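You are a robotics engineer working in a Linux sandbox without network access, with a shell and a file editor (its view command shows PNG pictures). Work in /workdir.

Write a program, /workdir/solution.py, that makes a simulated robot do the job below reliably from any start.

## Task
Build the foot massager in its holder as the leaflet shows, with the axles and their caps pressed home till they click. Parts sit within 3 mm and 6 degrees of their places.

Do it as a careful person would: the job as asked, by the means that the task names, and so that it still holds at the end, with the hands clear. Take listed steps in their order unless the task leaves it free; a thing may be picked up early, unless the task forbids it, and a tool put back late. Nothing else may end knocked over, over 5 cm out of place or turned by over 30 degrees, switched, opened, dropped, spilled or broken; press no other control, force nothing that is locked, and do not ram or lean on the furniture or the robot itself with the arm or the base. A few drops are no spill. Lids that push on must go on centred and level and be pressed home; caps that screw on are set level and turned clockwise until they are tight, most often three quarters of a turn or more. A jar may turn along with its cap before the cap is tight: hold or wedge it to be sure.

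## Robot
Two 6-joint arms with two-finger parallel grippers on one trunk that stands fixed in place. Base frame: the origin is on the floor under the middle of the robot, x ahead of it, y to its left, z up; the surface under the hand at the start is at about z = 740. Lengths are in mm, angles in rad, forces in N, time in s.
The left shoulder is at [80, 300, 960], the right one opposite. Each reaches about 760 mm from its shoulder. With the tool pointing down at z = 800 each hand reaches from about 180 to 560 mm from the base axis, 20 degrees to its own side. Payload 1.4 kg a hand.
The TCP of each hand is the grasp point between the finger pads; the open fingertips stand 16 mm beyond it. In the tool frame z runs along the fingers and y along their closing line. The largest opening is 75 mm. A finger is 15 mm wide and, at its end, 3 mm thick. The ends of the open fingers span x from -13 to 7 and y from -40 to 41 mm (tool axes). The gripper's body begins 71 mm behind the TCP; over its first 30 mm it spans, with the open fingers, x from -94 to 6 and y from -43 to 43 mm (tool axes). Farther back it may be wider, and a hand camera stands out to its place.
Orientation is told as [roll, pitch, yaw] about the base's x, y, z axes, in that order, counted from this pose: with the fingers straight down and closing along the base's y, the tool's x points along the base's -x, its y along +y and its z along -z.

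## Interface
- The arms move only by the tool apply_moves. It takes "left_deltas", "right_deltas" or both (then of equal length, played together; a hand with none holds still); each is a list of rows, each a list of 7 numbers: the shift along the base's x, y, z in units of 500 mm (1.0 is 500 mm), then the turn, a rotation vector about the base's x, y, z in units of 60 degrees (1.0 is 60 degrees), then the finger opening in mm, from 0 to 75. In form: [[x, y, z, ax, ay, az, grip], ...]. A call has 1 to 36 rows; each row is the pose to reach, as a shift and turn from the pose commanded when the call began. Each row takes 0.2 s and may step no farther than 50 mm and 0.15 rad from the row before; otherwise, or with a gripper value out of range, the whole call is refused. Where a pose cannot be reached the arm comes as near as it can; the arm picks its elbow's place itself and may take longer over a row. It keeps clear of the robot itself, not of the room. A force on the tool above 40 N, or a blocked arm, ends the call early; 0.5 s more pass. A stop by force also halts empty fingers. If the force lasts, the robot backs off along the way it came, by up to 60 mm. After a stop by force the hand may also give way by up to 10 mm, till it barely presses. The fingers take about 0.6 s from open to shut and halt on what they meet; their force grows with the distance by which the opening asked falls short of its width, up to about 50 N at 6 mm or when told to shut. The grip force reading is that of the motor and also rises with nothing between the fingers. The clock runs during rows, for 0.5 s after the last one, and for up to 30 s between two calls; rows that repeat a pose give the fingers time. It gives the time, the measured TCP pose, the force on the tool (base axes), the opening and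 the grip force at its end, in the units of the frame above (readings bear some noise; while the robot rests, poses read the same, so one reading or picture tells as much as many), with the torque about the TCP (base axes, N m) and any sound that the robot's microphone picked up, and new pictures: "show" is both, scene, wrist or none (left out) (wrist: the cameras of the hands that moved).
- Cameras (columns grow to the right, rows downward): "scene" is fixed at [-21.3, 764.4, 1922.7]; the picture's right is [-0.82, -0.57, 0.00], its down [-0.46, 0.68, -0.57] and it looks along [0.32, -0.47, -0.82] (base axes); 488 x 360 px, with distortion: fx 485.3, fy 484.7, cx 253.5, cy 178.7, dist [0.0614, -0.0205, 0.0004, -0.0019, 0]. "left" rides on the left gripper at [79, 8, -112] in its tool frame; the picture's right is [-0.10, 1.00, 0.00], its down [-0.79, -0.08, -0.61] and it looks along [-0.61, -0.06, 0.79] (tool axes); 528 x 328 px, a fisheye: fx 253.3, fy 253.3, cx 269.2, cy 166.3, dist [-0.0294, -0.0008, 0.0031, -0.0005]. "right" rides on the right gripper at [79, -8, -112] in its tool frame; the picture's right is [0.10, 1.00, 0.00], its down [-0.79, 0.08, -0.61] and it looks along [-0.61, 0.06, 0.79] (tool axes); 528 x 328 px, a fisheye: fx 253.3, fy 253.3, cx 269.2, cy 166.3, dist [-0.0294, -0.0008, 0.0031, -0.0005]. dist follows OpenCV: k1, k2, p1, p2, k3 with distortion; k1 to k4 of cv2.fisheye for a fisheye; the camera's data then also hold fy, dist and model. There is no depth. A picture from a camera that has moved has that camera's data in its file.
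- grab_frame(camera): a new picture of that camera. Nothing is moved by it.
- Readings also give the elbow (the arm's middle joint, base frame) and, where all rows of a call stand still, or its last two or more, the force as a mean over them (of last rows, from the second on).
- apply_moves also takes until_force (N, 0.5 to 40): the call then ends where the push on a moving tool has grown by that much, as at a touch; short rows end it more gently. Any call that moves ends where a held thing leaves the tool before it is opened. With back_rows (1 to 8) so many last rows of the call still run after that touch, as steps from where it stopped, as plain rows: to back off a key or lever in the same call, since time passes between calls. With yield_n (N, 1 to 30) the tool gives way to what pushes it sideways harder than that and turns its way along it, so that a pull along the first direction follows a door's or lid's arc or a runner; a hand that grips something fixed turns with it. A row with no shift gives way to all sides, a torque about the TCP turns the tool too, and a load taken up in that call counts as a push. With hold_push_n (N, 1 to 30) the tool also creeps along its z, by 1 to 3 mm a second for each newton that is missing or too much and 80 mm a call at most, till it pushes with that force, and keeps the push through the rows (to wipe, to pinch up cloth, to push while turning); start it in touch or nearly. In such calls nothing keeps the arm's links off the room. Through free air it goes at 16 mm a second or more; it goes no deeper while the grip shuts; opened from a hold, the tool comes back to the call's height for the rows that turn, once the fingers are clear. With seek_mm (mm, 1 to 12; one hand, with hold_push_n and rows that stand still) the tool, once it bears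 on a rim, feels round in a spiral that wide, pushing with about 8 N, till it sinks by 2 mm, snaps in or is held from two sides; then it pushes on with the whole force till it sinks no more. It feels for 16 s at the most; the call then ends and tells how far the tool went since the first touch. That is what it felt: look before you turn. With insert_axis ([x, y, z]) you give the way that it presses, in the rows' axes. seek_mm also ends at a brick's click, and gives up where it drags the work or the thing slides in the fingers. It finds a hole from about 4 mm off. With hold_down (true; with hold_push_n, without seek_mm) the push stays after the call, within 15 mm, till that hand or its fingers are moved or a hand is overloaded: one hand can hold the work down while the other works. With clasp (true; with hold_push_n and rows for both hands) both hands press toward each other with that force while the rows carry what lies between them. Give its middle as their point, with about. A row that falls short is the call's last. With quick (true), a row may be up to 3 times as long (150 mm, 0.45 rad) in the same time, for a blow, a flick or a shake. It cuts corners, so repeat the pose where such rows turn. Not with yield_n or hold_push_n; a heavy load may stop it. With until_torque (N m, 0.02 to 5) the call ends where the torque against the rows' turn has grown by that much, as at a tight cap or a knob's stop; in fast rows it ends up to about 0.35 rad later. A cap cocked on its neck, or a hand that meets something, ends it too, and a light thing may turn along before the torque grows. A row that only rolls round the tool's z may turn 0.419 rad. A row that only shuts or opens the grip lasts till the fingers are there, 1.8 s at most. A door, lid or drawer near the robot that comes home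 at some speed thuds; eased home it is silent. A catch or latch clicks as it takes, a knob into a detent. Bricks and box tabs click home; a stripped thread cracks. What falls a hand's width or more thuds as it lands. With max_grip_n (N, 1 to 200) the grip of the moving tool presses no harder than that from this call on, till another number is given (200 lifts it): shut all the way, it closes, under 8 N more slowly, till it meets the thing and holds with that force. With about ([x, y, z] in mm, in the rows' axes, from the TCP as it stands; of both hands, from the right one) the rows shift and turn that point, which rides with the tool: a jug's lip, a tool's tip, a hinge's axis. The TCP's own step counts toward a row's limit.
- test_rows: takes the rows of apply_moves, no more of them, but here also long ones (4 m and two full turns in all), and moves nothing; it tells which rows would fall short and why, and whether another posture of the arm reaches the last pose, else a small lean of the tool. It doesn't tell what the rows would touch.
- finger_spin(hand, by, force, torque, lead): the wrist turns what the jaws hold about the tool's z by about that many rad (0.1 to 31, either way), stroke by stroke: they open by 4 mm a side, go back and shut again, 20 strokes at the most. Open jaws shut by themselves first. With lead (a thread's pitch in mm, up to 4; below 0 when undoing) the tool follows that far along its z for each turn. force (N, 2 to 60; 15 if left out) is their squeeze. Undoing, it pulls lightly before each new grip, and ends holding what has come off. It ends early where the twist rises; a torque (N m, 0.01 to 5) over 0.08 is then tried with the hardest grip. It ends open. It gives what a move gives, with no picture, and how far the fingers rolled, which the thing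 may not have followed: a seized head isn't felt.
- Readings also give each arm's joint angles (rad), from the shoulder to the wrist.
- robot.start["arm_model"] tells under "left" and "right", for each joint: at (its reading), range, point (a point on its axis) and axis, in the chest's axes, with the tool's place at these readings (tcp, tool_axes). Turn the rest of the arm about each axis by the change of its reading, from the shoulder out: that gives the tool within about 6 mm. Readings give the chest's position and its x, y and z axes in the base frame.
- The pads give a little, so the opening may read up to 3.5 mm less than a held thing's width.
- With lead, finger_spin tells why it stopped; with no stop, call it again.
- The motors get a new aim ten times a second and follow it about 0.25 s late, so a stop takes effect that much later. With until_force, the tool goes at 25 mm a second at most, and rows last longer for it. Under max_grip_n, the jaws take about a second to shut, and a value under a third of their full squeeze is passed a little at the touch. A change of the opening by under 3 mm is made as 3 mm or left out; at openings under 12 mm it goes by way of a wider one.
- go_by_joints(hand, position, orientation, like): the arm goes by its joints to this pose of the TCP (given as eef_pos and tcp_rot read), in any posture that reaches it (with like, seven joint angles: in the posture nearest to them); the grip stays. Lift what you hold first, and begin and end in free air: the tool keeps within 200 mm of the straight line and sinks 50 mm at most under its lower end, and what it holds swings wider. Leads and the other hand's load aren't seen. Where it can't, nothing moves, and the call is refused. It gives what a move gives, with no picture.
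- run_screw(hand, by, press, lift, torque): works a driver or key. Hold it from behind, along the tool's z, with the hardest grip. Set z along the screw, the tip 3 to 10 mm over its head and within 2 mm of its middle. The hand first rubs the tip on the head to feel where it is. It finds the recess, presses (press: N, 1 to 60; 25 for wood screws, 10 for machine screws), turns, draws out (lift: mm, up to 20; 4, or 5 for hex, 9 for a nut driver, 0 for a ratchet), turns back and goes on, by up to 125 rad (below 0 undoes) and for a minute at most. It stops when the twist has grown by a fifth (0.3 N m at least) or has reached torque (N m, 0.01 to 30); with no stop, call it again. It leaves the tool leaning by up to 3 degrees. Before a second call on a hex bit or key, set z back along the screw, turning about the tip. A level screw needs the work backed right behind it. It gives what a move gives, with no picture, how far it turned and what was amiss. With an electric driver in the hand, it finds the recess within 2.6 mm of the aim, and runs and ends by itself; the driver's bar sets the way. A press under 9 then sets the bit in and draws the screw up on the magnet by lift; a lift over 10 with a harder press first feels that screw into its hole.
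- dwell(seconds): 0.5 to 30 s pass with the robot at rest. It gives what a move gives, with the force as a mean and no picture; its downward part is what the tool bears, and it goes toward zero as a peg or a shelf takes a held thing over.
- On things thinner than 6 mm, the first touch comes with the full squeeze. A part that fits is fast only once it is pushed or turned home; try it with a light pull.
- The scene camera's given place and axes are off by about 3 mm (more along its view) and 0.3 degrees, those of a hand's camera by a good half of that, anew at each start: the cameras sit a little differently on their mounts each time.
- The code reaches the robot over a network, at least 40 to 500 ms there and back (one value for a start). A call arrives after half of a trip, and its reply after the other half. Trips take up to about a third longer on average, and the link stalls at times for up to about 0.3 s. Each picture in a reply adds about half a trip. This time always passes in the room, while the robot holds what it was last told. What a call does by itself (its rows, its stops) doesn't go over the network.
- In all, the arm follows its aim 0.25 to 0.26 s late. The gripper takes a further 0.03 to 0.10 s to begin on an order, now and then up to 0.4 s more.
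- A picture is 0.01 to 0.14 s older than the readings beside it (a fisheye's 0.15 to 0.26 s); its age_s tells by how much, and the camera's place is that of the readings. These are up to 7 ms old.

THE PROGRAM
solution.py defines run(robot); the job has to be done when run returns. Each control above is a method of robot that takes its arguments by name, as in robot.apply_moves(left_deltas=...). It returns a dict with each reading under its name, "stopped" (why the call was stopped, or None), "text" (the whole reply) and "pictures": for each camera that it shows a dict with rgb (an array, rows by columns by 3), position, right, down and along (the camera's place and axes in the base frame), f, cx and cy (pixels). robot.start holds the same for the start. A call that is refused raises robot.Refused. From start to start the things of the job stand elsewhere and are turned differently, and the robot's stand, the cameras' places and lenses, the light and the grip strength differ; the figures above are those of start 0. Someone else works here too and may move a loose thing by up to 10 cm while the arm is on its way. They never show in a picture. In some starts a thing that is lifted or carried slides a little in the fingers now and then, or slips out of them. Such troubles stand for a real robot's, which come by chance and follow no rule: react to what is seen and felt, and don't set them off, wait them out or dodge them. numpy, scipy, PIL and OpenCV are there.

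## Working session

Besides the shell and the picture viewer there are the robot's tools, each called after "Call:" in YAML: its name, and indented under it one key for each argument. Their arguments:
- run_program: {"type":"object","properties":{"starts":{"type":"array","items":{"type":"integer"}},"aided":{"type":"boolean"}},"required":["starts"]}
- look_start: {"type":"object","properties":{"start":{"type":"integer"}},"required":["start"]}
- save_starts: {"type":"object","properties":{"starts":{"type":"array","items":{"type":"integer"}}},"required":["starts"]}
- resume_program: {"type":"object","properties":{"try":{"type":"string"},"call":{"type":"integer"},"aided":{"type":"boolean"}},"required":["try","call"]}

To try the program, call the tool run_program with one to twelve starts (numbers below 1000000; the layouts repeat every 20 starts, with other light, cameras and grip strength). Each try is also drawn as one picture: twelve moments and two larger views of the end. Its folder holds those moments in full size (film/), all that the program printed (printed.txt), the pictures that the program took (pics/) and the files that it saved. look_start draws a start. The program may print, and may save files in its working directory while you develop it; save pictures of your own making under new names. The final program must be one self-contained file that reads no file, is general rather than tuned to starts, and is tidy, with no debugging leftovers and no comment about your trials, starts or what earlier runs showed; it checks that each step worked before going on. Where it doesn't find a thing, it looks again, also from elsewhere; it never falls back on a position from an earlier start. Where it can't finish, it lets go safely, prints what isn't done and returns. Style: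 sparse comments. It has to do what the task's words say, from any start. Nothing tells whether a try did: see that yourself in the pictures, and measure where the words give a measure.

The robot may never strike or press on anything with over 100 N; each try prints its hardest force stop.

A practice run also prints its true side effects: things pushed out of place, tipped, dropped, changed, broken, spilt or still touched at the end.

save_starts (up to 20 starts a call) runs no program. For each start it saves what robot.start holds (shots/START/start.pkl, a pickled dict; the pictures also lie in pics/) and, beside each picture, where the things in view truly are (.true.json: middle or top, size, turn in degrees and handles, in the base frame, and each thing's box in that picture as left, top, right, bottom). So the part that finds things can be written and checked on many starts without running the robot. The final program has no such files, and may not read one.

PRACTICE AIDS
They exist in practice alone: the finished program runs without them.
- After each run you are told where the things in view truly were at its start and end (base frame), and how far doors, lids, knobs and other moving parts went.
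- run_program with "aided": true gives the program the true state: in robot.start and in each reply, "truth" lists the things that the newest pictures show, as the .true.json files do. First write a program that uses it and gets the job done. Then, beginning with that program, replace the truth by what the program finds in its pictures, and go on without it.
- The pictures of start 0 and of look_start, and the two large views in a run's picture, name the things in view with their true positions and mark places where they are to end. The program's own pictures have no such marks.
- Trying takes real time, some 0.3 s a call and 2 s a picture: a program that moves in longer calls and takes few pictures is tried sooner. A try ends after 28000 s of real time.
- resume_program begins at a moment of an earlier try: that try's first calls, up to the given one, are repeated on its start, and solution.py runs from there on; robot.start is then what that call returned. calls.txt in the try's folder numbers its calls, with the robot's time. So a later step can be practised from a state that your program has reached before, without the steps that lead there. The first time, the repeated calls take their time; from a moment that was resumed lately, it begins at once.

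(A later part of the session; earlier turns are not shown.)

```bash
cd /workdir && cat src/50_map.py
```

```text
def lever(arm):
    """Carries a step (shift, turn) of a body over to a point of it that lies arm away."""
    out = np.eye(6)
    out[:3, 3:] = np.cross(arm, np.eye(3))
    return out


def search(score, covariance, first=3000):
    """The step with the best score, by rounds of ever narrower draws."""
    draw = np.random.default_rng(1)
    root = np.linalg.cholesky(covariance + 1e-12 * np.eye(len(covariance)))
    steps = np.zeros((1, len(root)))
    for count, scale in ((first, 1.2), (600, 0.35), (400, 0.18), (300, 0.09), (200, 0.05)):
        tries = steps[draw.integers(len(steps), size=count)] + scale * draw.normal(size=(count, len(root)))
        steps = np.vstack([steps, tries])
        worth = score(steps @ root.T) - 0.004 * norm(steps) ** 2
        steps = steps[np.argsort(-worth)[:12]]
    return root @ steps[0], worth.max()


class Thing:
    """A rigid body whose pose is kept relative to its parent: the room, another thing or a hand."""

    def __init__(self, kind, local, parent=None):
        self.kind, self.local, self.parent = kind, local, parent
        self.index, self.shade, self.support, self.clash = None, 0.0, 0.0, 0.0
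        self.seen, self.shown, self.strikes, self.tries = 0, 0, 0, 0
        self.fallen, self.examined = False, False

    @property
    def frame(self):
        return self.parent.frame @ self.local if self.parent else self.local

    @property
    def place(self):
        return self.frame[:3, 3]

    @property
    def gainsaid(self):
        """Whether the last pictures showed the cloth in its place; a glossy face may mirror some."""
        return self.clash > (0.5 if self.support > 0.6 else 0.2)

    def hulls(self):
        frame = self.frame
        return [carry(frame, hull) for hull in self.kind.hulls]

    def nudge(self, step):
        self.local = bump(self.local, step)

    def slope(self, size):
        rows = np.eye(size)[self.index]
        if self.parent:
            base = self.parent.frame
            rows = np.kron(np.eye(2), base[:3, :3]) @ rows + lever(self.place - base[:3, 3]) @ self.parent.slope(size)
        return rows


class Map:
    """The things, the scene camera and the faults of the arms, estimated together from outlines in pictures."""

    def __init__(self):
        self.bodies, self.things, self.arms, self.doubt = [], [], [], np.zeros((0, 0))
        self.racked, self.stand_heading, self.lost = [-1, 0, 1], 0.0, []

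    def add(self, body, spread):
        body.index = len(self.doubt) + np.arange(len(spread))
        self.doubt = np.pad(self.doubt, (0, len(spread)))
        self.loosen(body, spread)
        self.bodies.append(body)
        if getattr(body, "kind", None):
            self.things.append(body)
        return body

    def remove(self, thing):
        children = [other for other in self.things if other.parent is thing]
        if thing.kind is STAND:
            self.racked = [round(axle.local[0, 3] / STAND_PITCH) for axle in children]
            self.stand_heading = heading(thing.frame)
        for child in children:
            self.remove(child)
        keep = np.setdiff1d(np.arange(len(self.doubt)), thing.index)
        self.doubt = self.doubt[np.ix_(keep, keep)]
        self.bodies.remove(thing)
        self.things.remove(thing)
        for body in self.bodies:
            body.index = np.searchsorted(keep, body.index)

    def lose(self, part):
        """Takes a part off the map that may now lie anywhere and any way up."""
        self.remove(part)
        self.lost.append(part.kind)

    def loosen(self, body, spread):
        """Adds doubt about a body: a spread for each of its numbers, or rows of numbers that vary together."""
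        modes = np.diag(spread) if np.ndim(spread) == 1 else spread
        self.doubt[np.ix_(body.index, body.index)] += modes.T @ modes

    def fade(self, index, share):
        self.doubt[index] *= share
        self.doubt[:, index] *= share

    def put(self, thing, parent, local, spread):
        thing.parent, thing.local = parent, local
        self.fade(thing.index, 0)
        self.loosen(thing, spread)

    def hand_over(self, thing, parent):
        size, frame = len(self.doubt), thing.frame
        before = thing.slope(size)
        thing.parent, thing.local = parent, inverse(parent.frame) @ frame if parent else frame
        after = thing.slope(size)
        own = after[:, thing.index].copy()
        after[:, thing.index] = 0
        change = np.eye(size)
        change[thing.index] = own.T @ (before - after)
        self.doubt = change @ self.doubt @ change.T

    def of(self, family):
        return [thing for thing in self.things if thing.kind.family == family]

    def relative(self, body, other):
        """How the pose of body as seen from other depends on the estimate."""
        size = len(self.doubt)
        return body.slope(size) - lever(body.frame[:3, 3] - other.frame[:3, 3]) @ other.slope(size)

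    def nudge(self, step):
        for body in self.bodies:
            body.nudge(step[body.index])

    def stage(self, view):
        """Draws what the view should show: how many bodies cover each pixel, and where the robot hides them."""
        view.frame = view.mount.frame @ view.offset
        view.things = [thing for thing in self.things if view.covers(thing.hulls()[0])]
        view.crowd, view.robot = np.zeros(view.shape, np.uint8), view.shelf()
        for thing in view.things:
            for hull in thing.hulls() if thing.kind is not LEAFLET else ():
                layer = np.zeros(view.shape, np.uint8)
                view.paint(layer, hull, 1)
                view.crowd += layer
        for arm in self.arms:
            for hull in arm.hulls(arm is view.mount):
                if view.covers(hull):
                    view.paint(view.robot, hull, 1, grow=2)

    def contour(self, view, thing):
        """Points of the thing's outline and holes that are open to view, and their outward directions; also in pixels."""
        frame, held = thing.frame, thing.parent is view.mount
        parts = [(hull, thing.kind.colour) for hull in thing.hulls()]
        if unit(view.eye - thing.place) @ frame[:3, 2] > 0.35:
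            parts += [(carry(frame, hole), "hole") for hole in thing.kind.holes]
        for hull, look in parts:
            points, outward = outline(hull, view.eye, (1.5 if look == "hole" else 3.0) / view.focal[0])
            pixels = view.project(points)
            normals = unit(view.project(points + 0.1 * outward) - pixels)
            inner, outer = pixels - 2 * normals, pixels + 2.5 * normals
            clear = view.pick(view.valid, inner) & view.pick(view.valid, outer) > 0
            clear &= held | (view.pick(view.robot, pixels) == 0)
            if look == "hole":
                clear &= held | (view.pick(view.crowd, pixels) <= len(thing.kind.hulls))
                clear &= np.ptp(pixels, axis=0).max() > 6
            else:
                clear &= (view.pick(view.crowd, outer) == 0) & (view.pick(view.crowd, inner) <= 1)
            if clear.sum() > 3:
                yield look, points[clear], outward[clear], pixels[clear], normals[clear]

    def vagueness(self, mount):
        """How the pose of a camera's mount beside the holder depends on the estimate, and its covariance."""
        holders = self.of("holder")
        rows = self.relative(mount, holders[0]) if holders else mount.slope(len(self.doubt))
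        return rows, rows @ self.doubt @ rows.T

    def probes(self, view, things):
        """Points just inside and just outside the open outlines, more of them where these bend."""
        pairs = [np.zeros((2, 0, 3))]
        for thing in things:
            margin = min(0.02 * norm(thing.place - view.eye), thing.kind.block[1] / 2)
            for look, points, outward, _, normals in self.contour(view, thing):
                way = np.cumsum(0.1 + np.minimum(norm(normals - np.roll(normals, 1, 0)), 0.8))
                some = np.searchsorted(way, np.linspace(0, way[-1], max(int(way[-1] / 0.6), 12)))
                if look in ("wood", "red"):
                    pairs.append([points[some] + side * margin * outward[some] for side in (-1, 1)])
        return np.concatenate(pairs, 1)

    def register(self, views, body, spread):
        """Searches for a hand or a thing that is too far off for outlines to be traced; gives rows and their step."""
        hand, tests = body in self.arms, []
        for view in views:
            self.stage(view)
            image = view.wood.astype(np.float32) - view.blue - view.white
            things = [thing for thing in view.things
                      if (view.mount is body and thing.parent not in self.arms if hand else thing is body)]
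            if things and not hand:
                own = np.zeros(view.shape, np.uint8)
                view.paint(own, body.hulls()[0], 1)
                image = 2 * view.red - np.abs(image) if body.kind is CAP else image * (view.crowd <= own)
            pairs = self.probes(view, things)
            pairs = pairs[:, np.any(view.pick(image, view.project(pairs)) != 0, 0)]
            if pairs.shape[1] > 4:
                tests.append((view, cv2.GaussianBlur(image.astype(np.float32), (0, 0), 2.5), pairs[:, ::pairs.shape[1] // 150 + 1]))

        def score(steps):
            moved = (body.frame @ inverse(bump(body.frame, steps)) if hand
                     else body.parent.frame @ bump(body.local, steps) @ inverse(body.frame))
            worth = 0
            for view, image, pairs in tests:
                within, beside = (view.pick(image, view.project(carry(moved, points))) for points in pairs)
                worth += (np.minimum(within, 0) + np.maximum(within, 0) * np.maximum(-beside, 0) * 2).mean(1)
            return worth

        if not tests:
            return None
        rows = self.vagueness(body)[0] if hand else np.eye(len(self.doubt))[body.index]
        before = self.doubt.copy()
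        self.loosen(body, spread)
        step, worth = search(score, rows @ self.doubt @ rows.T)
        if worth > score(np.zeros((1, 6)))[0] + 0.35:
            return rows, step
        self.doubt = before

    def trace(self, view, thing, doubt, slack):
        """The offsets of the thing's edges in the view from where they are expected, and their slopes."""
        rows = self.relative(thing, view.mount)
        vague = rows @ doubt @ rows.T
        slopes, offsets, count = [], [], 0
        for look, points, outward, pixels, normals in self.contour(view, thing):
            pull = outward * norm(view.project(points + 0.1 * outward) - pixels)[:, None] * 10
            slope = np.c_[pull, np.cross(points - thing.place, pull)]
            reach = min(2.5 * np.sqrt(np.einsum("ni,ij,nj->n", slope, vague, slope).mean()) + slack, 14)
            offset, found = view.edges(pixels, normals, reach if thing.seen else min(reach, slack + 2), look)
            slopes.append(np.c_[slope, np.eye(2)[int(look == "hole")] + 0 * pixels][found])
            offsets.append(offset[found])
            count += len(found)
        return (rows, np.vstack(slopes), np.concatenate(offsets), count) if count else None

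    def fit(self, views, only=None, astray=()):
        """Fits the estimate to the views; astray names bodies that may be far off, each with how far."""
        def gain(doubt, rows):
            return doubt @ rows.T @ inverse(rows @ doubt @ rows.T + np.diag(np.repeat([0.04, 1e-6], 3)))

        size = len(self.doubt)
        total, leads = np.zeros(size), []
        for rows, step in filter(None, (self.register(views, body, spread) for body, spread in astray)):
            step = gain(self.doubt, rows) @ step
            self.nudge(step)
            total += step
            leads.append(rows)
        prior = doubt = self.doubt
        for rows in leads:
            doubt = doubt - 0.9 * gain(doubt, rows) @ rows @ doubt
        for slack in (3.0, 3.0, 2.2, 1.8):
            traces = []
            for view in views:
                self.stage(view)
                traces += [(view, thing, self.trace(view, thing, doubt, slack))
                           for thing in view.things if not only or thing in only]
            traces = [(view, thing, *found) for view, thing, found in traces if found]
            step = np.zeros(size)
            for scale in (2 * slack, slack, slack / 2, slack / 3):
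                info, pull = np.zeros((size, size)), np.zeros(size)
                for view, thing, rows, slope, offset, _ in traces:
                    if len(offset) < 4:
                        continue
                    weight = 4 / (1 + ((offset - slope[:, :6] @ (rows @ step)) / scale) ** 2) ** 2
                    a, b = slope.T * weight @ slope, slope.T * weight @ offset
                    pixel = norm(thing.place - view.eye) / view.focal[0]
                    shift = np.hypot(0.12, 0.2 * pixel)
                    flaws = np.r_[np.full(3, shift), np.full(3, shift / max(thing.kind.block)), 0.4, 0.5]
                    share = np.eye(8) - a @ inverse(a + np.diag(flaws ** -2.0))
                    used = np.flatnonzero(rows.any(0))
                    info[np.ix_(used, used)] += rows[:, used].T @ (share @ a)[:6, :6] @ rows[:, used]
                    pull += rows.T @ (share @ b)[:6]
                doubt = np.linalg.solve(np.eye(size) + prior @ info, prior)
                step = doubt @ (pull + info @ total) - total
            self.nudge(step)
            total += step
        self.doubt = (doubt + doubt.T) / 2
        for thing in only or self.things:
            thing.support, thing.clash, thing.shown = 0.0, 0.0, 0
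        for view, thing, rows, slope, offset, count in traces:
            close = np.sum(np.abs(offset - slope[:, :6] @ (rows @ step)) < 1.3)
            thing.support, thing.shown = max(thing.support, close / max(count, 12)), max(thing.shown, count)
        for view in views:
            self.stage(view)
            for thing in view.things:
                if not only or thing in only:
                    self.judge(view, thing)

    @staticmethod
    def bare(view, thing, margin):
        """The share of the thing's outline, taken margin pixels inside, at which the view shows the table cloth."""
        hull = thing.hulls()[0]
        if not view.covers(hull):
            return None
        points, outward = outline(hull, view.eye, 3.0 / view.focal[0])
        pixel = norm(thing.place - view.eye) / view.focal[0]
        inner = view.project(points - min(max(margin * pixel, thing.kind.grooves), thing.kind.block[1]) * outward)
        clear = view.pick(view.valid, inner) > 0
        if thing.parent is not view.mount:
            clear &= view.pick(view.robot, inner) == 0
        return view.pick(view.blue, inner[clear]).mean() if clear.sum() >= max(6, 0.3 * len(clear)) else None

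    @staticmethod
    def vacant(view, thing):
        """Whether the view lacks the thing's outline and shows cloth or paper in much of its place."""
        hull = thing.hulls()[0]
        inner = view.project(hull.mean(0) + 0.75 * (outline(hull, view.eye, 0.01)[0] - hull.mean(0)))
        return thing.support < 0.25 and view.pick(view.blue | view.white & ~view.wood, inner).mean() > 0.4

    def judge(self, view, thing):
        """Notes how far the picture gainsays the thing, and whether it is of light or dark wood."""
        bare = self.bare(view, thing, 2.5)
        if bare is None:
            return
        thing.clash = max(thing.clash, bare)
        thing.seen += thing.support > 0.4
        from_above = not thing.parent and not thing.fallen and unit(view.eye - thing.place)[2] > 0.6
        if thing.kind.family in SHADES and from_above and bare < 0.15:
            points, outward = outline(thing.hulls()[0], view.eye, 2.0 / view.focal[0])
            top = thing.hulls()[0].mean(0)
            top[2] = 2 * top[2] - TABLE
            face = top + (points - top) * [0.55, 0.55, 0]
            inner, outer = view.project(face), view.project(points + 12 * outward)
            clear = (view.pick(view.blue | ~view.valid, inner, 1) == 0) & (view.pick(view.robot, inner) == 0)
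            own = inner[clear & (view.pick(view.crowd, inner) == 1)]
            cloth = view.pick(view.light, outer)[view.pick(view.blue, outer) > 0]
            if len(own) > 5 and len(cloth) > 5:
                red, green, blue = (np.percentile(view.pick(plane, own), 60) for plane in cv2.split(view.rgb))
                hue = (green - blue) / max(red - blue, 5)
                light = np.log(((red + green + blue) / 3 + 1) ** 2 / np.percentile(cloth, 70) / view.cloth)
                thing.shade += np.clip((hue - 0.52) / 0.1 + (light - 0.15) / 0.8, -1.5, 1.5)
                thing.kind = SHADES[thing.kind.family][int(thing.shade > 0)]

    @staticmethod
    def fringe(view, thing):
        """The share of the thing's outline that borders on wood which nothing accounts for."""
        points, outward = outline(thing.hulls()[0], view.eye, 2.0 / view.focal[0])
        outer = view.project(points + 3.5 * norm(thing.place - view.eye) / view.focal[0] * outward)
        return np.mean(view.pick(view.wood & (cv2.dilate(view.crowd, np.ones((3, 3))) == 0) & (view.robot == 0), outer))

    def detect(self, view):
        """Adds what lies on the table in the view and is not known yet."""
        self.stage(view)
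        added = []
        for _, kind, frame in sorted(self.sightings(view), key=lambda sighting: -sighting[0]):
            if kind is STAND and np.cos(heading(frame) - self.stand_heading) < 0:
                frame = frame @ standing(0, 0, np.pi, 0)
            thing = Thing(kind, frame)
            middle = kind.hulls[0].mean(0)
            core = carry(frame, middle + (kind.hulls[0][::3] - middle) * [[[0.2]], [[0.5]], [[0.8]]]).reshape(-1, 3)
            if (len(self.of(kind.family)) >= STOCK[kind.family] + SURPLUS * (kind not in FITTINGS)
                    or np.mean(view.pick(view.crowd | view.robot * (kind is not HOLDER), view.project(core)) > 0) > 0.5
                    or any(block_distance(carry(inverse(other.frame), core), other.kind.block).min() < 0
                           for other in self.things if other.parent not in self.arms)
                    or (self.bare(view, thing, 5) or 0) > 0.5):
                continue
            added.append(self.add(thing, [60, 60, 0.15, 0.002, 0.002, 0.2]))
            for k in self.racked if kind is STAND else ():
                self.add(Thing(AXLE, pose([k * STAND_PITCH, 0, 8]), thing), [0.7, 0.7, 0.2, 0.015, 0.015, 0])
            self.stage(view)
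        if added:
            self.fit([view], [thing for thing in self.things if thing in added or thing.parent in added])
        for thing in added:
            lost = [kind for kind in self.lost if kind.family == thing.kind.family]
            if thing.support < 0.3 or self.fringe(view, thing) > 0.25:
                self.remove(thing)
            elif lost:
                thing.kind, thing.fallen = thing.kind if thing.kind in lost else lost[0], True
                self.lost.remove(thing.kind)

    def sightings(self, view):
        patterns = [(kind, rests) for kind, rests in UPRIGHT if not (kind in FITTINGS and self.of(kind.family))]
        patterns += [(kind, rests) for kind, rests in TOPPLED if kind.family in {lost.family for lost in self.lost}]
        known = cv2.dilate(view.crowd, np.ones((3, 3), np.uint8))
        for leaflet in self.of("leaflet"):
            view.paint(known, leaflet.hulls()[0], 1)
        for colour, own in (("wood", view.wood & ~view.red), ("red", view.red)):
            free = (cv2.dilate(own.astype(np.uint8), np.ones((3, 3), np.uint8)) > 0) & ~view.blue & (known == 0)
            count, labels = cv2.connectedComponents(cv2.morphologyEx(free.astype(np.uint8), cv2.MORPH_OPEN, np.ones((3, 3))))
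            for label in range(1, count):
                pixels = np.argwhere(labels == label)[:, ::-1]
                spots = view.on_plane(pixels, TABLE + 12)
                near = (spots[:, 0] > 140) & (spots[:, 0] < 760) & (np.abs(spots[:, 1]) < 760)
                near &= unit(view.eye - spots)[:, 2] > 0.45
                for kind, rests in patterns if near.sum() > 8 else ():
                    if kind.colour == colour:
                        yield from self.match(view, kind, rests, pixels[near], spots[near].mean(0), free)

    @staticmethod
    def match(view, kind, rests, pixels, spot, free):
        """Slides the outline of the kind, in each of its resting poses, over a patch of pixels."""
        middle = kind.hulls[0].mean(0)
        for rest in rests:
            centre = carry(rest, middle)
            frame = shifted(rest, np.r_[spot[:2] - centre[:2], TABLE])
            points, outward = outline(carry(frame, kind.hulls[0]), view.eye, 0.004)
            rim = view.project(points)
            area = cv2.contourArea(rim.astype(np.float32))
            if len(pixels) < 0.2 * area:
                return
            some = np.linspace(0, len(rim), 32, endpoint=False).astype(int)
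            normals = unit(view.project(points + 0.1 * outward) - rim)[some]
            rim = rim[some] - view.project(carry(frame, middle))
            margin = min(max(1.6, 0.08 * np.sqrt(area)), 0.2 * norm(rim).min() + 1)
            tries = pixels[(pixels % max(int(margin / 1.4), 1) == 0).all(1)]
            inner, outer, core = (tries[:, None] + ring for ring in (rim - margin * normals, rim + margin * normals, rim / 2))
            worth = (view.pick(free, inner) * (0.35 + 0.65 * view.pick(view.blue, outer)) - 0.3 * view.pick(free, outer)
                     - view.pick(view.blue, inner) - view.pick(view.blue, core)).mean(1)
            while len(worth) and worth.max() > 0.5:
                best = tries[worth.argmax()]
                at = view.on_plane(best, TABLE + centre[2])
                yield worth.max() + 0.5 * (kind.block[0] > 50), kind, shifted(rest, np.r_[at[:2] - centre[:2], TABLE])
                worth[norm(tries - best) < 0.6 * np.sqrt(area)] = 0

    def find_leaflet(self, view, holder):
        """Looks behind the holder for the white foot and sides of the leaflet on the cloth."""
        foot, side = np.linspace(-200, 200, 15), np.linspace(10, 90, 5)
        inner = carry(LEAFLET_SLOPE, np.vstack([grid((7,), foot, (0,)), grid(side, (-205, 205), (0,))]))
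        outer = np.vstack([grid((-8,), foot, (0,)), carry(LEAFLET_SLOPE, grid(side, (-220, 220), (0,)))])
        guess = np.array([holder.place[0] + 220, holder.place[1] + 60, 0])
        white, blue = (cv2.GaussianBlur(mask.astype(np.float32), (0, 0), 1.2) for mask in (view.white, view.blue))

        def score(steps):
            within, beside = (view.project(carry(standing(*(guess + steps).T), points)) for points in (inner, outer))
            return (view.pick(white, within) * (0.3 + 0.7 * view.pick(blue, beside)) - view.pick(blue, within)).mean(1)

        step, worth = search(score, np.diag([25.0, 70.0, 0.09]) ** 2, 8000)
        if worth > 0.55:
            self.add(Thing(LEAFLET, standing(*(guess + step)) @ LEAFLET_SLOPE), [6, 10, 0.5, 0.002, 0.01, 0.02])
```

```bash
cd /workdir && cat src/60_arm.py src/70_rig.py
```

```text
FRICTION = np.array([0.0065, 0.013, 0.0095, 0.016, 0.015, 0.019])
WOBBLE = np.array([0.9, 0.9, 0.9, 0.003, 0.003, 0.003])
STICTION = np.array([1.1, 1.3, 1.5, 1.3, 1.9, 1.1])
SELF_SPAN = np.array([1, 1, 1, 150, 150, 150])
SHOULDER, UPPER_BALLS = np.eye(6)[1], 5


def camera_frame(picture):
    axes = np.array([picture["right"], picture["down"], picture["along"]], float).T
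    return pose(picture["position"], Rotation.from_matrix(axes).as_matrix())


class Arm(Linkage):
    """One arm: its readings, where its hand truly is, and rows that lead each joint by its friction."""

    def __init__(self, side, start):
        super().__init__(-1 if side == "left" else 1)
        self.side, self.index, self.load, self.grip = side, None, None, 75.0
        self.play, self.wobble, self.aim, self.adrift = np.zeros(6), np.zeros(6), None, False
        self.stiction = np.tile(STICTION, (2, 1))
        self.read(start)
        self.camera = inverse(self.reading) @ camera_frame(start["pictures"][side])

    def read(self, reply):
        side = self.side
        rot = Rotation.from_euler("xyz", reply[side + "_tcp_rot"]).as_matrix()
        self.width, self.force = reply[side + "_gripper_width"], np.array(reply[side + "_force"], float)
        self.reckon(pose(reply[side + "_eef_pos"], rot @ DOWN), np.delete(reply[side + "_joint angles"], 2))

    def reckon(self, reading, q):
        weight = np.array([6, 6, 6, 2000, 2000, 2000])
        slope = np.vstack([self.jacobian(q) * weight[:, None], 3000 * np.eye(6)])
        self.q = q + np.linalg.lstsq(slope, np.r_[gap(reading, self.forward(q)) * weight, np.zeros(6)], None)[0]
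        self.reading, self.aim = reading, self.q.copy() if self.aim is None else self.aim
        self.play = np.clip((self.aim - self.q) / self.drag(self.q), -1, 1)
        self.nudge(np.zeros(len(self.faults) + 6))

    def drag(self, q):
        """How far each moving joint trails its aim."""
        return FRICTION + 0.12 * np.abs(self.weight(q)) / JOINT_STIFFNESS

    def nudge(self, step):
        self.faults, self.wobble = self.faults + step[:-6], self.wobble + step[-6:]
        self.frame = bump(self.truly(self.q, self.play), self.wobble)
        self.angles = self.q + self.faults[21:] * self.play
        self.rates = None

    def slope(self, size):
        if self.rates is None:
            tries = self.truly(self.q, self.play, self.faults + np.diag(FAULT_SPREAD) * 0.01)
            self.rates = np.c_[gap(tries, self.truly(self.q, self.play)).T / (FAULT_SPREAD * 0.01), np.eye(6)]
        rows = np.zeros((6, size))
        rows[:, self.index] = self.rates
        return rows

    def hulls(self, from_hand):
        """What of the arm may hide things in a picture."""
        hulls = [carry(self.frame, hull) for hull in hand_hulls(self.width)]
        if not from_hand:
            cube = grid(*[(-32, 32)] * 3)
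            joints = [*self.chain(self.q)[1][1:5], carry(self.frame, [-44, 0, -100])]
            hulls += [np.vstack([a + cube, b + cube]) for a, b in zip(joints, joints[1:])]
            hulls.append(carry(self.frame, grid((0, 102), (-20, 20), (-137, -107))))
        return hulls

    def balls(self, q, opening, load=None):
        """Centres and radii of spheres that cover the upper arm, the forearm, the hand and its load."""
        hand = hand_balls(opening, self.sign)
        if load is not None:
            hand = np.vstack([hand, load])
        joints = self.chain(q)[1]
        links = [joints[..., k, :] + share * (joints[..., k + 1, :] - joints[..., k, :])
                 for k, count in ((1, UPPER_BALLS), (2, 6), (3, 2)) for share in np.arange(count) / count]
        centres = np.concatenate([np.stack(links + [joints[..., 4, :]], -2), carry(self.truly(q), hand[:, :3])], -2)
        return centres, np.r_[np.full(len(links) + 1, 52), hand[:, 3]]

    def might(self, q):
        """For each posture, the hardest push whose aim is free and near enough not to count as a blocked arm."""
        forces = np.arange(12, 43, 2)
        aims = self.pushing(q, forces[:, None, None]).reshape(-1, 6)
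        strain = gap(self.forward(aims), np.tile(self.forward(q), (len(forces), 1, 1)))
        centres, radii = self.balls(aims, 30)
        some = ((radii > 10) | (np.arange(len(radii)) % 6 == 0)) & (np.arange(len(radii)) >= UPPER_BALLS)
        room = np.min([(block_distance(carry(inverse(frame), centres[:, some]), block) - radii[some]).min(1)
                       for frame, block in FIXTURES], 0)
        good = (norm(strain[:, :3]) < 205) & (norm(strain[:, 3:]) < 0.68) & (room > 9) & (self.leeway(aims) > 0.03)
        return 10 + 2 * np.cumprod(good.reshape(len(forces), -1), 0).sum(0)

    def holds(self, kind):
        return -6 < self.width - 2 * kind.block[1] < 3

    def load_balls(self):
        return gripped(self.load.kind, self.load.local) if self.load else None

    def line(self, goal):
        """Postures along the straight way to the true pose goal."""
        step = gap(goal, self.frame)
        shares = np.linspace(0, 1, int(norm(step * SELF_SPAN) / 5) + 2)[1:, None]
        return self.posture(bump(self.frame, shares * step - self.wobble))

    def aims(self, postures):
        """What to ask of the joints to pass through the postures; a joint that turns back first crosses its play."""
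        aims, last, play = [self.aim], self.angles, self.play
        busy = np.abs(postures - last).max(0) > 0.15 * FRICTION
        for q, lead in zip(postures, self.drag(postures) - self.faults[21:]):
            play = np.where(busy & (np.abs(q - last) > 1e-4), np.sign(q - last), play * busy)
            aims += [last + lead * play, q + lead * play]
            last = q
        return np.array(aims)

    def spaced(self, aims, pace):
        """One aim for each row, at most pace mm apart."""
        frames = self.forward(aims)
        steps = gap(frames[1:], frames[:-1])
        way = np.r_[0, np.cumsum(np.maximum(norm(steps[:, :3]) / pace, norm(steps[:, 3:]) / 0.12) + 1e-9)]
        marks = np.linspace(0, way[-1], int(way[-1]) + 2)[1:]
        return np.stack([np.interp(marks, way, joint) for joint in aims.T], 1)

    def rows(self, aims):
        steps = gap(self.forward(aims), self.forward(self.aim)) / np.repeat([500, np.pi / 3], 3)
        return np.c_[steps, np.full(len(steps), self.grip)].tolist()

    def pulse(self, step):
        """Aims that jolt the joints over their friction by this small step and leave them without strain."""
        way = np.sign(step)
        jolt = way * self.stiction[(way > 0) * 1, range(6)] * self.drag(self.q) + step * [1, 1.6, 1.6, 1.6, 2.2, 2]
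        jolt /= max(1, *norm((self.jacobian(self.q) @ jolt).reshape(2, 3)) / [40, 0.11])
        slow = np.where(np.arange(6) == 0, jolt, step)
        return self.q + np.array([0 * step, jolt, slow, slow, step])

    def learn(self, step, went):
        short = (np.abs(step) - went * np.sign(step) + 0.002 * (went * np.sign(step) < 0.001)) * (step != 0)
        which = (step > 0) * 1, range(6)
        self.stiction[which] += np.clip(0.7 * short / self.drag(self.q), -0.25, 0.25)
        self.stiction = np.clip(self.stiction, 0.6 * STICTION, 1.5 * STICTION)


def gripped(kind, local):
    balls = kind_balls(kind)
    return np.c_[carry(local, balls[:, :3]), balls[:, 3]]
JERK = np.array([0.001, 0.002, 0.002, 0.002, 0.0015, 0.002])
ASTRAY = np.r_[0.1 * FAULT_SPREAD, np.repeat([3, 0.012], 3)]


class Rig:
    """The robot with its map: looking, and moving clear of what is known."""

    def __init__(self, robot):
        self.robot, self.map, self.sounds = robot, Map(), ""
        self.arms = self.map.arms = [Arm(side, robot.start) for side in ("left", "right")]
        for arm in self.arms:
            self.map.add(arm, np.r_[FAULT_SPREAD, WOBBLE])
        self.scene = self.map.add(Thing(None, camera_frame(robot.start["pictures"]["scene"])), np.repeat([4, 0.006], 3))
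        self.holder, self.draw = None, np.random.default_rng(0)

    def other(self, arm):
        return self.arms[arm is self.arms[0]]

    def view(self, mount):
        if mount is self.scene:
            return View(self.robot.grab_frame(camera="scene")["pictures"]["scene"], mount, np.eye(4))
        picture = self.robot.grab_frame(camera=mount.side)["pictures"][mount.side]
        crept = camera_frame(picture) @ inverse(mount.camera)
        if norm(gap(crept, mount.reading) * np.repeat([1, 300], 3)) > 2:
            mount.reckon(crept, mount.q)
        return View(picture, mount, mount.camera)

    def measure(self, *mounts):
        views = [self.view(mount) for mount in mounts]
        self.map.fit(views, astray=[(arm, ASTRAY) for arm in self.arms if arm in mounts])
        return views

    def look(self, mount):
        """Takes a picture and brings the map up to date: what it gainsays goes, and what is new is added."""
        view, = self.measure(mount)
        if mount is not self.scene and not self.trusts(view):
            return
        for thing in [thing for thing in self.map.things if not thing.parent and thing is not self.holder]:
            thing.strikes = 0 if thing.support > 0.5 else thing.strikes + (thing.shown > 20 and thing.support < 0.3)
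            if (thing.gainsaid or thing.strikes > 2) and thing.kind is not LEAFLET:
                toppled = thing.fallen or self.map.lost and thing.seen > 2 and thing.kind is not STAND
                (self.map.lose if toppled else self.map.remove)(thing)
        self.map.detect(view)
        if self.map.of("holder") and not self.map.of("leaflet"):
            self.map.find_leaflet(view, self.map.of("holder")[0])

    def trusts(self, view):
        votes = [1 if thing.support > 0.5 and thing.clash < 0.1 else -1 if thing.gainsaid else 0
                 for thing in view.things if thing.parent not in self.arms]
        return sum(votes) >= 0 and np.trace(self.map.vagueness(view.mount)[1][3:, 3:]) < 0.015 ** 2

    def order(self, arm, aim, control, **arguments):
        try:
            reply = getattr(self.robot, control)(**arguments)
        except self.robot.Refused as why:
            raise Trouble(f"a move was refused ({why})") from why
        short = reply["stopped"] or ("out of reach" if "out of reach" in reply["text"] else None)
        before, arm.aim = arm.reading, aim
        for each in self.arms:
            each.read(reply)
        share = 0.97 * np.exp(-norm(gap(arm.reading, before) * SELF_SPAN) / 150)
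        arm.wobble *= share
        arm.nudge(np.zeros(len(arm.index)))
        self.map.fade(arm.index[-6:], share)
        self.map.loosen(arm, np.r_[0 * FAULT_SPREAD, WOBBLE * np.sqrt(1 - share ** 2)])
        self.sounds += str(reply.get("heard", ""))
        if short:
            for each in self.arms:
                each.aim, each.adrift = each.q.copy(), True
            raise Trouble(f"the {arm.side} arm was stopped ({short})")

    def send(self, arm, aims, rest=1):
        for each in self.arms:
            if each.adrift:
                self.anchor(each)
        rows = arm.rows(aims)
        self.order(arm, aims[-1], "apply_moves", **{arm.side + "_deltas": rows + rows[-1:] * rest})

    def anchor(self, arm):
        """After a stop the commanded pose of neither arm is known; a move on the spot sets it anew."""
        frame = arm.forward(arm.q)
        with contextlib.suppress(Trouble):
            self.order(arm, arm.q.copy(), "go_by_joints", hand=arm.side, position=frame[:3, 3].tolist(),
                       orientation=Rotation.from_matrix(frame[:3, :3] @ DOWN).as_euler("xyz").tolist(),
                       like=np.insert(arm.q, 2, 0).tolist())
        arm.adrift = False

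    def ease(self, arm):
        self.send(arm, arm.spaced(np.array([arm.aim, arm.q]), 15))

    def drive(self, arm, postures, pace=30):
        aims = arm.spaced(arm.aims(postures), pace)
        for part in np.array_split(aims, (len(aims) + 32) // 33):
            self.send(arm, part)
            lag = arm.aim - arm.q
            if np.any(np.abs(lag) > 2 * arm.drag(arm.q) + 0.025) and norm(arm.jacobian(arm.q) @ lag * SELF_SPAN) > 17:
                self.ease(arm)
                raise Trouble(f"the {arm.side} arm was held back")

    def glide(self, arm, goal, pace=15):
        """Moves the hand straight to the goal, or as far as it reaches."""
        postures = arm.line(goal)
        postures = postures[np.cumprod(arm.leeway(postures) > min(arm.leeway(arm.angles) - 0.005, 0.03)) > 0]
        if len(postures):
            self.drive(arm, postures, pace)

    def settle(self, arm, goal, point, slack, along=None):
        """Edges the hand on, with the fewest joints, until its point (tool frame) is within slack of the goal's.

        What lies along the given step counts only as height. Tells how many moves it took.
        """
        sets = grid(*[(0, 1)] * 6)[1:]
        count = np.eye(6) if along is None else np.eye(6) - np.outer(along / along[2] - np.eye(6)[2], np.eye(6)[2])
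        for moves in range(14):
            measure = count @ lever(arm.frame[:3, :3] @ point) / slack[:, None]
            miss = measure @ gap(goal, arm.frame)
            if norm(miss) < 1 + 0.07 * moves:
                return moves
            slope = measure @ arm.jacobian(arm.q)
            steps = sets * (np.linalg.pinv(slope * sets[:, None]) @ miss)
            cost = norm(steps @ slope.T - miss) ** 2 + sets @ (norm(slope.T) * JERK) ** 2
            step = steps[cost.argmin()]
            step, before = step * min(1, 0.02 / np.abs(step).max()), arm.q
            self.send(arm, arm.pulse(step), rest=0)
            arm.learn(step, arm.q - before)
        if norm((miss * slack)[:2]) > 7:
            raise Trouble(f"the {arm.side} arm does not get to its place")
        return moves

    def grip(self, arm, opening):
        arm.grip = float(opening)
        try:
            self.send(arm, arm.aim[None])
        except Trouble:
            self.send(arm, arm.aim[None])

    def clearance(self, arm, q, opening, load=None, skip=(), extra=(), alone=False, floor=TABLE):
        """For each posture, the least distance of the arm and its load from anything else."""
        centres, radii = arm.balls(q, int(opening), load)
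        low = (radii < 5) | (np.arange(len(radii)) >= len(radii) - (0 if load is None else len(load)))
        least = (centres[..., 2] - radii + 12 * low).min(1) - floor
        blocks = [(thing.frame, thing.kind.block) for thing in self.map.things
                  if thing not in skip and thing.parent not in (self.arms if alone else [arm])]
        for frame, block in [*blocks, *extra, *FIXTURES]:
            back = inverse(frame)
            rough = block_distance(carry(back, centres[:, UPPER_BALLS::12]), block).min(1)
            near = rough < least.clip(max=60) + 150
            if near.any():
                room = block_distance(carry(back, centres[near, UPPER_BALLS:]), block) - radii[UPPER_BALLS:]
                least[near] = np.minimum(least[near], room.min(1))
        if not alone:
            other = self.other(arm)
            theirs, sizes = other.balls(other.angles, int(other.width))
            big = sizes > 8.5
            theirs, sizes = np.vstack([theirs[big], other.frame[:3, 3]]), np.r_[sizes[big], 25 + other.width / 2]
            big = radii > 4
            near = np.flatnonzero(cdist(centres[:, :UPPER_BALLS + 14].reshape(-1, 3), theirs[::4]).reshape(len(q), -1).min(1) < 290)
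            for k in near:
                least[k] = min(least[k], (cdist(centres[k, big], theirs) - sizes - radii[big, None]).min() - 42)
        return least

    def route(self, arm, goal):
        """Postures that lead to the goal, by way of at most three others, with room to spare."""
        start, load = arm.angles, arm.load_balls()
        ends = self.clearance(arm, np.array([start, goal]), arm.width, load, floor=TABLE + 30)

        def eased(q, top):
            frame = arm.forward(q)
            rise, (share, choice) = max(top - frame[2, 3], 0) * UP, self.draw.random(2)
            if choice < 0.35:
                return arm.backward(shifted(frame, choice * rise - (30 + 120 * share) * frame[:3, 2]))
            return arm.backward(shifted(frame, rise + 260 * share ** 2 * unit((arm.base - frame[:3, 3]) * [1, 1, 0])))

        options = [[]]
        for _ in range(150):
            top = self.draw.uniform(830, 1130)
            vias = [eased(start, top), eased(goal, top)]
            perch = self.perch(arm, np.degrees(self.draw.normal((start[0] + goal[0]) / 2, 0.3)), np.degrees(goal[5] / 2))
            options += [vias, [vias[0]], [vias[1]], [(vias[0] + vias[1]) / 2], [vias[0], perch, vias[1]]]
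        options = [np.array([start, *(via.clip(JOINT_LOW + 0.08, JOINT_HIGH - 0.08) for via in vias), goal])
                   for vias in options]
        spans = [norm(np.diff(corners, axis=0) * [450, 450, 350, 220, 180, 130]) for corners in options]
        best, best_room = None, -1e9
        order = np.argsort([span.sum() + 40 * len(span) for span in spans])
        for k in order[np.unique(np.r_[0, np.linspace(0, len(order) - 1, 90)].astype(int))]:
            way = np.r_[0, np.cumsum(spans[k] + 1e-6)]
            marks = np.union1d(np.linspace(0, way[-1], int(way[-1] / 22) + 2), way)
            postures = np.stack([np.interp(marks, way, joint) for joint in options[k].T], 1)
            wanted = np.minimum(np.minimum(ends[0] + 0.12 * marks, ends[1] + 0.12 * (way[-1] - marks)) - 1.5, 28)
            room = (self.clearance(arm, postures, arm.width, load, floor=TABLE + 30) - wanted).min()
            if room > best_room:
                best, best_room = postures[1:], room
            if room > 0:
                break
        if best_room < -8:
            raise Blocked(f"the {arm.side} arm has no free way")
        return best

    def travel(self, arm, goal):
        """Moves the arm to a posture; the other one makes way if it has to."""
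        try:
            postures = self.route(arm, goal)
        except Blocked:
            self.park(self.other(arm))
            postures = self.route(arm, goal)
        self.drive(arm, postures)

    def park(self, arm, waist=-25):
        if np.abs(arm.angles - self.perch(arm, waist)).max() < 0.05:
            return
        try:
            self.drive(arm, self.route(arm, self.perch(arm, waist)))
        except Blocked:
            for each in (self.other(arm), arm):
                self.drive(each, self.route(each, self.perch(each, waist if each is arm else -25)))

    def asides(self, arm):
        """Two perches, well apart, that hide the least of the table from the scene camera."""
        waists = np.arange(-80, 21, 10)
        spots = grid(np.arange(220, 641, 35), np.arange(-560, 561, 40), (TABLE + 20,))
        centres, radii = arm.balls(np.array([self.perch(arm, waist) for waist in waists]), 75)
        misses = norm(np.cross(centres[:, radii > 10, None] - self.scene.place, unit(spots - self.scene.place)))
        hidden = (misses < radii[radii > 10, None] + 10).any(1) @ np.exp(-(spots[:, 1] / 450) ** 2) + np.abs(waists + 25) / 50
        best = waists[hidden.argmin()]
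        return best, waists[(hidden + 1e3 * (np.abs(waists - best) < 45)).argmin()]

    def perch(self, arm, waist, roll=0.0):
        """A high posture near the shoulder, turned toward the middle by waist."""
        q = arm.backward(pose(arm.base + [270, 0, 85], tool(0, 14)))
        return q + np.radians([waist, 0, 0, 0, 0, roll])

    @staticmethod
    def apart(arm, q, avoid):
        centres, radii = arm.balls(q, int(arm.width))
        return all((cdist(centres, theirs) - sizes - radii[:, None]).min() > 75 for theirs, sizes in avoid)

    def observe(self, arm, targets, worth, avoid=()):
        """Takes the camera to the free place of most worth that shows all the targets, if there is one."""
        q = self.draw.uniform([-1.2, -0.6, 0.7, 0, 0.9, -1.85], [1.5, 1.3, 2.8, 1.45, 2.25, 1.85], (40000, 6))
        q[:, 3] = np.pi - q[:, 1] - q[:, 2] - q[:, 3]
        q = np.vstack([arm.angles, q[arm.leeway(q) > 0.1]])
        cameras = arm.truly(q) @ arm.camera
        eyes = cameras[:, None, :3, 3]
        rays = unit((targets - eyes) @ cameras[:, :3, :3])
        shows = (rays[..., 2] > 0.64) & (rays[..., 1] > -0.5) & ((rays[..., 1] < -0.06) | (np.abs(rays[..., 0]) > 0.6))
        order = np.flatnonzero((shows & ~shelved(eyes, targets - eyes)).all(1))
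        order = order[np.argsort(-worth(eyes[order, 0]) - 0.7 * (order == 0))][:600]
        free = (k for k in order if self.apart(arm, q[k], avoid) and self.clearance(arm, q[k:k + 1], arm.width)[0] > 25)
        for k in itertools.islice(free, 4):
            try:
                if k:
                    self.drive(arm, self.route(arm, q[k]))
                    self.ease(arm)
                return True
            except Blocked:
                pass
        return False
```

```bash
cd /workdir && cat src/80_plan.py; cat ed.py
```

```text
# The leaflet's steps: what goes on the three axles, and how high above the base board.
STEPS = [((AXLE,) * 3, -AXLE_DEPTH), ((RIBBED, KNOBBED, RIBBED), 0), ((KNOBBED, RIBBED, KNOBBED), 42), ((RAIL,), 84),
         ((KNOBBED, RIBBED, KNOBBED), 98), ((RIBBED, KNOBBED, RIBBED), 140), ((END,), 182), ((CAP,) * 3, 201)]
OPENING = {"axle": 34, "roller": 58, "board": 70, "cap": 42}
PUSH = {AXLE: 42, CAP: 30}
THREAD = 18.0
TOWER = (75, 25, 8, 0, 242)
DETOUR, AWKWARD = 2.5, 3.0


class Seat:
    """The place of one part in the massager."""

    def __init__(self, kind, slot, height):
        self.kind, self.slot, self.height, self.part, self.done = kind, slot, height, None, False
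        self.local = pose([slot * PITCH, 0, BASE_TOP + height])
        self.entry = AXLE_DEPTH if kind is AXLE else AXLE_LENGTH - AXLE_DEPTH - height
        self.hover, self.misses = 60.0 if kind is AXLE else 30.0, 0

    def __str__(self):
        return f"the {self.kind.name} at {self.height:.0f} mm over hole {self.slot + 2}"


def pinch(along, bottom, tilt):
    """A hold with the very fingertips, which stay above this height in the part's frame."""
    height = bottom + 5 * (abs(np.cos(np.radians(tilt))) + abs(np.sin(np.radians(tilt))))
    return pose([along, 0, height], tool(0, tilt)) @ pose([-2, 0, -11])


@functools.lru_cache(None)
def grips(kind, toppled=False):
    """Ways to hold a part, as tool poses in its frame, and what speaks against each."""
    tilts = [-30, -20, -10, 0, *range(10, 56, 5)]
    if kind is AXLE:
        found = [(pose([0, 0, height], tool(0, tilt)) @ pose([3, 0, -3]), 3 * (height > 110))
                 for tilt, height in grid((60, 66, 72), (78, 90, 105, 150, 190))]
    elif kind.family == "roller":
        found = [(pose([0, 0, 27], tool(0, tilt)) @ pose([3, 0, -4]), tilt < 10) for tilt in tilts]
        found += [(pinch(0, 25, tilt), 1.5) for tilt in (-20, 0, 20, 30, 40, 45, 50, 55, 60)]
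    else:
        found = [(pinch(along, 2, tilt), (tilt < 0) + 0.3 * (along < -50))
                 for tilt, along in grid(tilts, (0,) if kind is CAP else (-60, -23, 0, 23))]
    if toppled:
        heights = {"axle": (105, 150), "roller": (25,), "cap": (9,)}[kind.family]
        for height, side, slant in grid(heights, (1, -1), (-24, -12, 0, 12, 24)):
            beyond = min(0.55 * kind.block[1] + 2, kind.block[1] - abs(slant) / 8)
            found.append((pose([0, 0, height], tool(0, side * (90 + slant))) @ pose([1, 0, beyond - 16]), 6 - beyond / 2))
        found += [(end_for_end(CAP) @ pinch(0, 2, tilt), 2) for tilt in (-30, 45, 50) if kind is CAP]
    return tuple(map(np.array, zip(*found)))


# Far from the robot a board can only be fitted with the fingers nearly level, a hold that the table does not allow.
LEVEL_HOLDS = np.array([pinch(-40, 1, tilt) for tilt in (70, 77, 84)])


def turns(kind):
    """The turns about its own axis that leave a part as it is."""
    return standing(0, 0, np.radians(np.arange(0, 360, 180 if kind.family == "board" else 12)), 0)


def approach(kind, frames):
    """Where the hand waits before it takes a part and after it has let go."""
    if kind is AXLE:
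        return frames @ pose([0, 0, -47])
    return shifted(frames, {"roller": 55, "board": 45, "cap": 36}[kind.family] * UP)


def cheapest(cost, frames):
    best = np.arange(len(cost)), cost.argmin(1)
    return cost[best], frames[best]


class Planner:
    """Rates the ways to take a part and to set it down; an infinite cost marks what cannot be done."""

    def __init__(self, rig):
        self.rig, self.whim = rig, 0.0

    def toppled(self, kind):
        return kind.family != "board" and any(part.fallen and part.kind is kind for part in self.rig.map.things)

    def grips(self, kind):
        return grips(kind, self.toppled(kind))

    def strain(self, arm, frames, opening, least, **options):
        """The cost of having the hand at each of these poses."""
        flat = frames.reshape(-1, 4, 4)
        cost = np.full(len(flat), np.inf)
        near = np.flatnonzero(arm.leeway(arm.backward(flat)) > -0.1) if len(flat) else []
        if len(near):
            q = arm.posture(flat[near])
            leeway = arm.leeway(q)
            good = (leeway > 0.05) & (norm(gap(arm.truly(q), flat[near]) * SELF_SPAN) < 1)
            if good.any():
                room = self.rig.clearance(arm, q[good], opening, alone=True, **options) - least
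                tight = 3 * np.exp(-np.maximum(room, -6) / 4) + 6 * np.exp(-leeway[good] / 0.11)
                cost[near[good]] = np.where(room > -6, tight, np.inf)
        return (cost + self.whim * self.rig.draw.random(len(cost))).reshape(frames.shape[:-2])

    @staticmethod
    def weakness(arm, kind, frames, cost):
        """The cost with what it adds that the hand cannot press hard at a pose."""
        good = np.isfinite(cost)
        if kind in PUSH and good.any():
            lack = np.maximum(PUSH[kind] - arm.might(arm.posture(frames[good])), 0)
            cost[good] += lack * (0.25 if kind is AXLE else 0.6)
        return cost

    def around(self, arm, kind, frame, holds, skip=(), built=False):
        """The cost and the tool pose of each way to take or leave a part at this frame, now or once all is built."""
        frames = frame @ turns(kind)[None] @ holds[:, None]
        tips = (frames @ pose(grid((-8, 6), (-17, 17), (16,)))[:, None, None])[..., 2, 3].min(0)
        cost = np.where((tips > TABLE - 2) & (np.abs(frames[..., 2, 1]) < 0.15), 0, np.inf)
        extra = [(self.rig.holder.frame, TOWER)] * built
        for way in (frames, approach(kind, frames), shifted(frames, (30 if kind is CAP else 50) * UP)):
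            good = np.isfinite(cost)
            here = self.strain(arm, way[good], OPENING[kind.family], 3, skip=skip, extra=extra)
            cost[good] = np.maximum(cost[good], here)
        return cost, frames

    def at_table(self, arm, kind, frame, holds, **options):
        return cheapest(*self.around(arm, kind, frame, holds, **options))

    def at_seat(self, arm, seat, holds):
        """For each hold, the least cost of fitting a part, and the tool pose with the part at its seat."""
        kind = seat.kind
        frames = self.rig.holder.frame @ seat.local @ turns(kind)[None] @ holds[:, None]
        cost = np.zeros(frames.shape[:2])
        for rise, least in ((seat.entry + seat.hover, 6), (seat.entry, 4), (max(seat.entry - THREAD - 6, 0), 2)):
            good = np.isfinite(cost)
            here = self.strain(arm, shifted(frames[good], rise * UP), 2 * kind.block[1] + 12, least)
            cost[good] = np.maximum(cost[good], here)
        return cheapest(self.weakness(arm, kind, frames, cost), frames)

    def passing(self, arm, seat, holds):
        """For each hold, the cost of fitting a part after handing it to the other arm."""
        by_its_end = (np.abs(holds[:, 0, 3]) > 55) & (-np.sign(holds[:, 0, 3]) * holds[:, 0, 2] > 0.2)
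        if seat.kind.family != "board":
            return np.full(len(holds), np.inf)
        return np.where(by_its_end, self.at_seat(self.rig.other(arm), seat, LEVEL_HOLDS)[0].min() + DETOUR, np.inf)

    def onward(self, seat):
        """For each arm and each of the grips, the cost of fitting a part without setting it down."""
        holds, against = self.grips(seat.kind)
        return {arm: np.minimum(self.at_seat(arm, seat, holds)[0], self.passing(arm, seat, holds)) + against
                for arm in self.rig.arms}

    def spots(self, kind):
        """Free places on the table, the roomiest first."""
        things = [thing for thing in self.rig.map.things if thing.parent not in self.rig.arms]
        places = grid(np.arange(245, 561, 15), np.arange(-435, 436, 15), (TABLE + 10,))
        room = np.min([block_distance(carry(inverse(thing.frame), places), thing.kind.block) for thing in things], 0)
        balls, found = kind_balls(kind), []
        rests = {"board": ANY_WAY[::6], "axle": []}.get(kind.family, ANY_WAY[:1])
        if kind is AXLE or self.toppled(kind):
            rests = [*rests, *shifted(lying(kind, 360, 60), 6 * (kind is CAP) * UP)]
        while room.max() > kind.block[1] + 16 and len(found) < min(20 * len(rests), 60):
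            place = places[room.argmax()]
            room[norm(places - place) < 65] = 0
            for frame in standing(*place[:2]) @ rests:
                if all((block_distance(carry(inverse(thing.frame) @ frame, balls[:, :3]), thing.kind.block)
                        - balls[:, 3]).min() > 14 for thing in things):
                    found.append(frame)
        return found

    def relays(self, seat):
        """Places to leave a part for a second grip: the cost of each grip there, and of fitting it from there."""
        kind, onward = seat.kind, self.onward(seat)
        for spot in self.spots(kind) if kind is not AXLE or self.toppled(kind) else ():
            there = {arm: self.at_table(arm, kind, spot, self.grips(kind)[0], built=True)[0] for arm in onward}
            yield spot, there, min((there[arm] + onward[arm]).min() for arm in onward) + DETOUR

    def fetch(self, parts, seat, now=True):
        """The best arm, part and tool pose to take it, to be fitted now or else only set aside."""
        kind, arms = seat.kind, self.rig.arms
        holds, against = self.grips(kind)
        starts = [(arm, part, *self.at_table(arm, kind, part.frame, holds, skip=[part])) for arm in arms for part in parts]

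        def ways(onward):
            return [((cost + onward[arm]).min() + part.tries, arm, part, frames[(cost + onward[arm]).argmin()])
                    for arm, part, cost, frames in starts]

        options = ways(self.onward(seat)) if now else []
        if parts and min([option[0] for option in options], default=np.inf) > AWKWARD:
            for _, there, rest in self.relays(seat):
                options += ways({arm: there[arm] + against + rest for arm in arms})
        return self.choose(options, f"no {kind.name} is within reach")

    def deliver(self, arm, seat, now=True):
        """What to do with the load: fit it, pass it to the other hand or leave it on the table; and the tool pose."""
        hold = inverse(arm.load.local)[None]
        cost, frames = self.at_seat(arm, seat, hold)
        options = [(cost[0], "fit", frames[0]), (self.passing(arm, seat, hold)[0], "pass", None)] * now
        if min([option[0] for option in options], default=np.inf) > AWKWARD:
            for spot, _, rest in self.relays(seat):
                cost, frames = self.at_table(arm, seat.kind, spot, hold)
                options.append((cost[0] + rest, "leave", frames[0]))
        return self.choose(options, f"the {seat.kind.name} can be neither fitted nor set down as it is held")

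    def unload(self, arm):
        """The tool pose that sets the load down on any free place."""
        kind, hold = arm.load.kind, inverse(arm.load.local)[None]
        spots = [shifted(spot, 10 * (kind is AXLE) * UP) for spot in self.spots(kind)]
        options = [option for spot in spots for option in zip(*self.at_table(arm, kind, spot, hold))]
        return self.choose(options, f"there is no place for the {kind.name}")[0]

    def meeting(self, giver, seat):
        """The tool poses of the giver and the taker at which a board changes hands."""
        taker, kind, old = self.rig.other(giver), seat.kind, inverse(giver.load.local)
        new = turns(kind)[int(old[0, 3] < 0)] @ LEVEL_HOLDS[self.at_seat(taker, seat, LEVEL_HOLDS)[0].argmin()]
        places = self.rig.draw.uniform([250, -250, 880, 0, -0.6], [450, 250, 1080, 2 * np.pi, 0.6], (6000, 5))
        frames = pose(places[:, :3], turn(2, places[:, 3]) @ turn(1, places[:, 4]))
        frames = frames[((frames @ new)[:, 1, 3] - (frames @ old)[:, 1, 3]) * giver.sign > 80]
        cost = sum(self.strain(arm, way, 70, 25, load=arm.load_balls()) for arm, hold in ((giver, old), (taker, new))
                   for way in (frames @ hold, approach(kind, frames @ hold)))
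        return self.choose(zip(cost, frames @ old, frames @ new), f"the hands cannot meet to pass the {kind.name}")

    def take_over(self, part):
        """The tool pose and the free arm that are best for gripping a part that is already in the massager."""
        options = []
        for arm in (arm for arm in self.rig.arms if not arm.load):
            cost, frames = self.around(arm, part.kind, part.frame, grips(part.kind)[0], skip=[part])
            options += zip(*cheapest(self.weakness(arm, part.kind, frames, cost / 2), frames), itertools.repeat(arm))
        return self.choose(options, f"the {part.kind.name} cannot be gripped again")

    def effort(self, part, gone=(), built=False):
        """The least cost of taking a part, were some things gone or the massager built."""
        holds, against = self.grips(part.kind)
        return min((self.at_table(arm, part.kind, part.frame, holds, skip=[part, *gone], built=built)[0] + against).min()
                   for arm in self.rig.arms)

    def orient(self, part):
        """Of a lying roller or axle either end may become the top."""
        if part.kind is not CAP and lean(part.frame) > 45:
            ways = [part.local, part.local @ end_for_end(part.kind)]
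            efforts = [self.effort(Thing(part.kind, way), [part]) + self.whim * self.rig.draw.random() for way in ways]
            part.local = ways[np.argmin(efforts)]

    def stranded(self, part):
        """Whether a part had better be moved before the massager stands in the way."""
        later = self.effort(part, self.rig.map.of("axle"), built=True)
        return later > AWKWARD and later > self.effort(part) + 1

    def obstacle(self, part, others):
        """Another loose part that is in the way of this one, if any."""
        now = self.effort(part)
        near = [other for other in others if other is not part and norm(other.place - part.place) < 220]
        return next((other for other in near if now > AWKWARD + 1 and self.effort(part, [other]) < now - 2), None)

    @staticmethod
    def choose(options, complaint):
        cost, *choice = min(options, key=lambda option: option[0], default=[np.inf])
        if np.isinf(cost):
            raise Trouble(complaint)
        return choice
def sub(f, a, b):
    f = f if f.endswith('.py') else __import__('glob').glob('/workdir/src/%s_*.py' % f)[0]
    s = open(f).read(); assert s.count(a) == 1, (f, a, s.count(a)); open(f, 'w').write(s.replace(a, b))
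```

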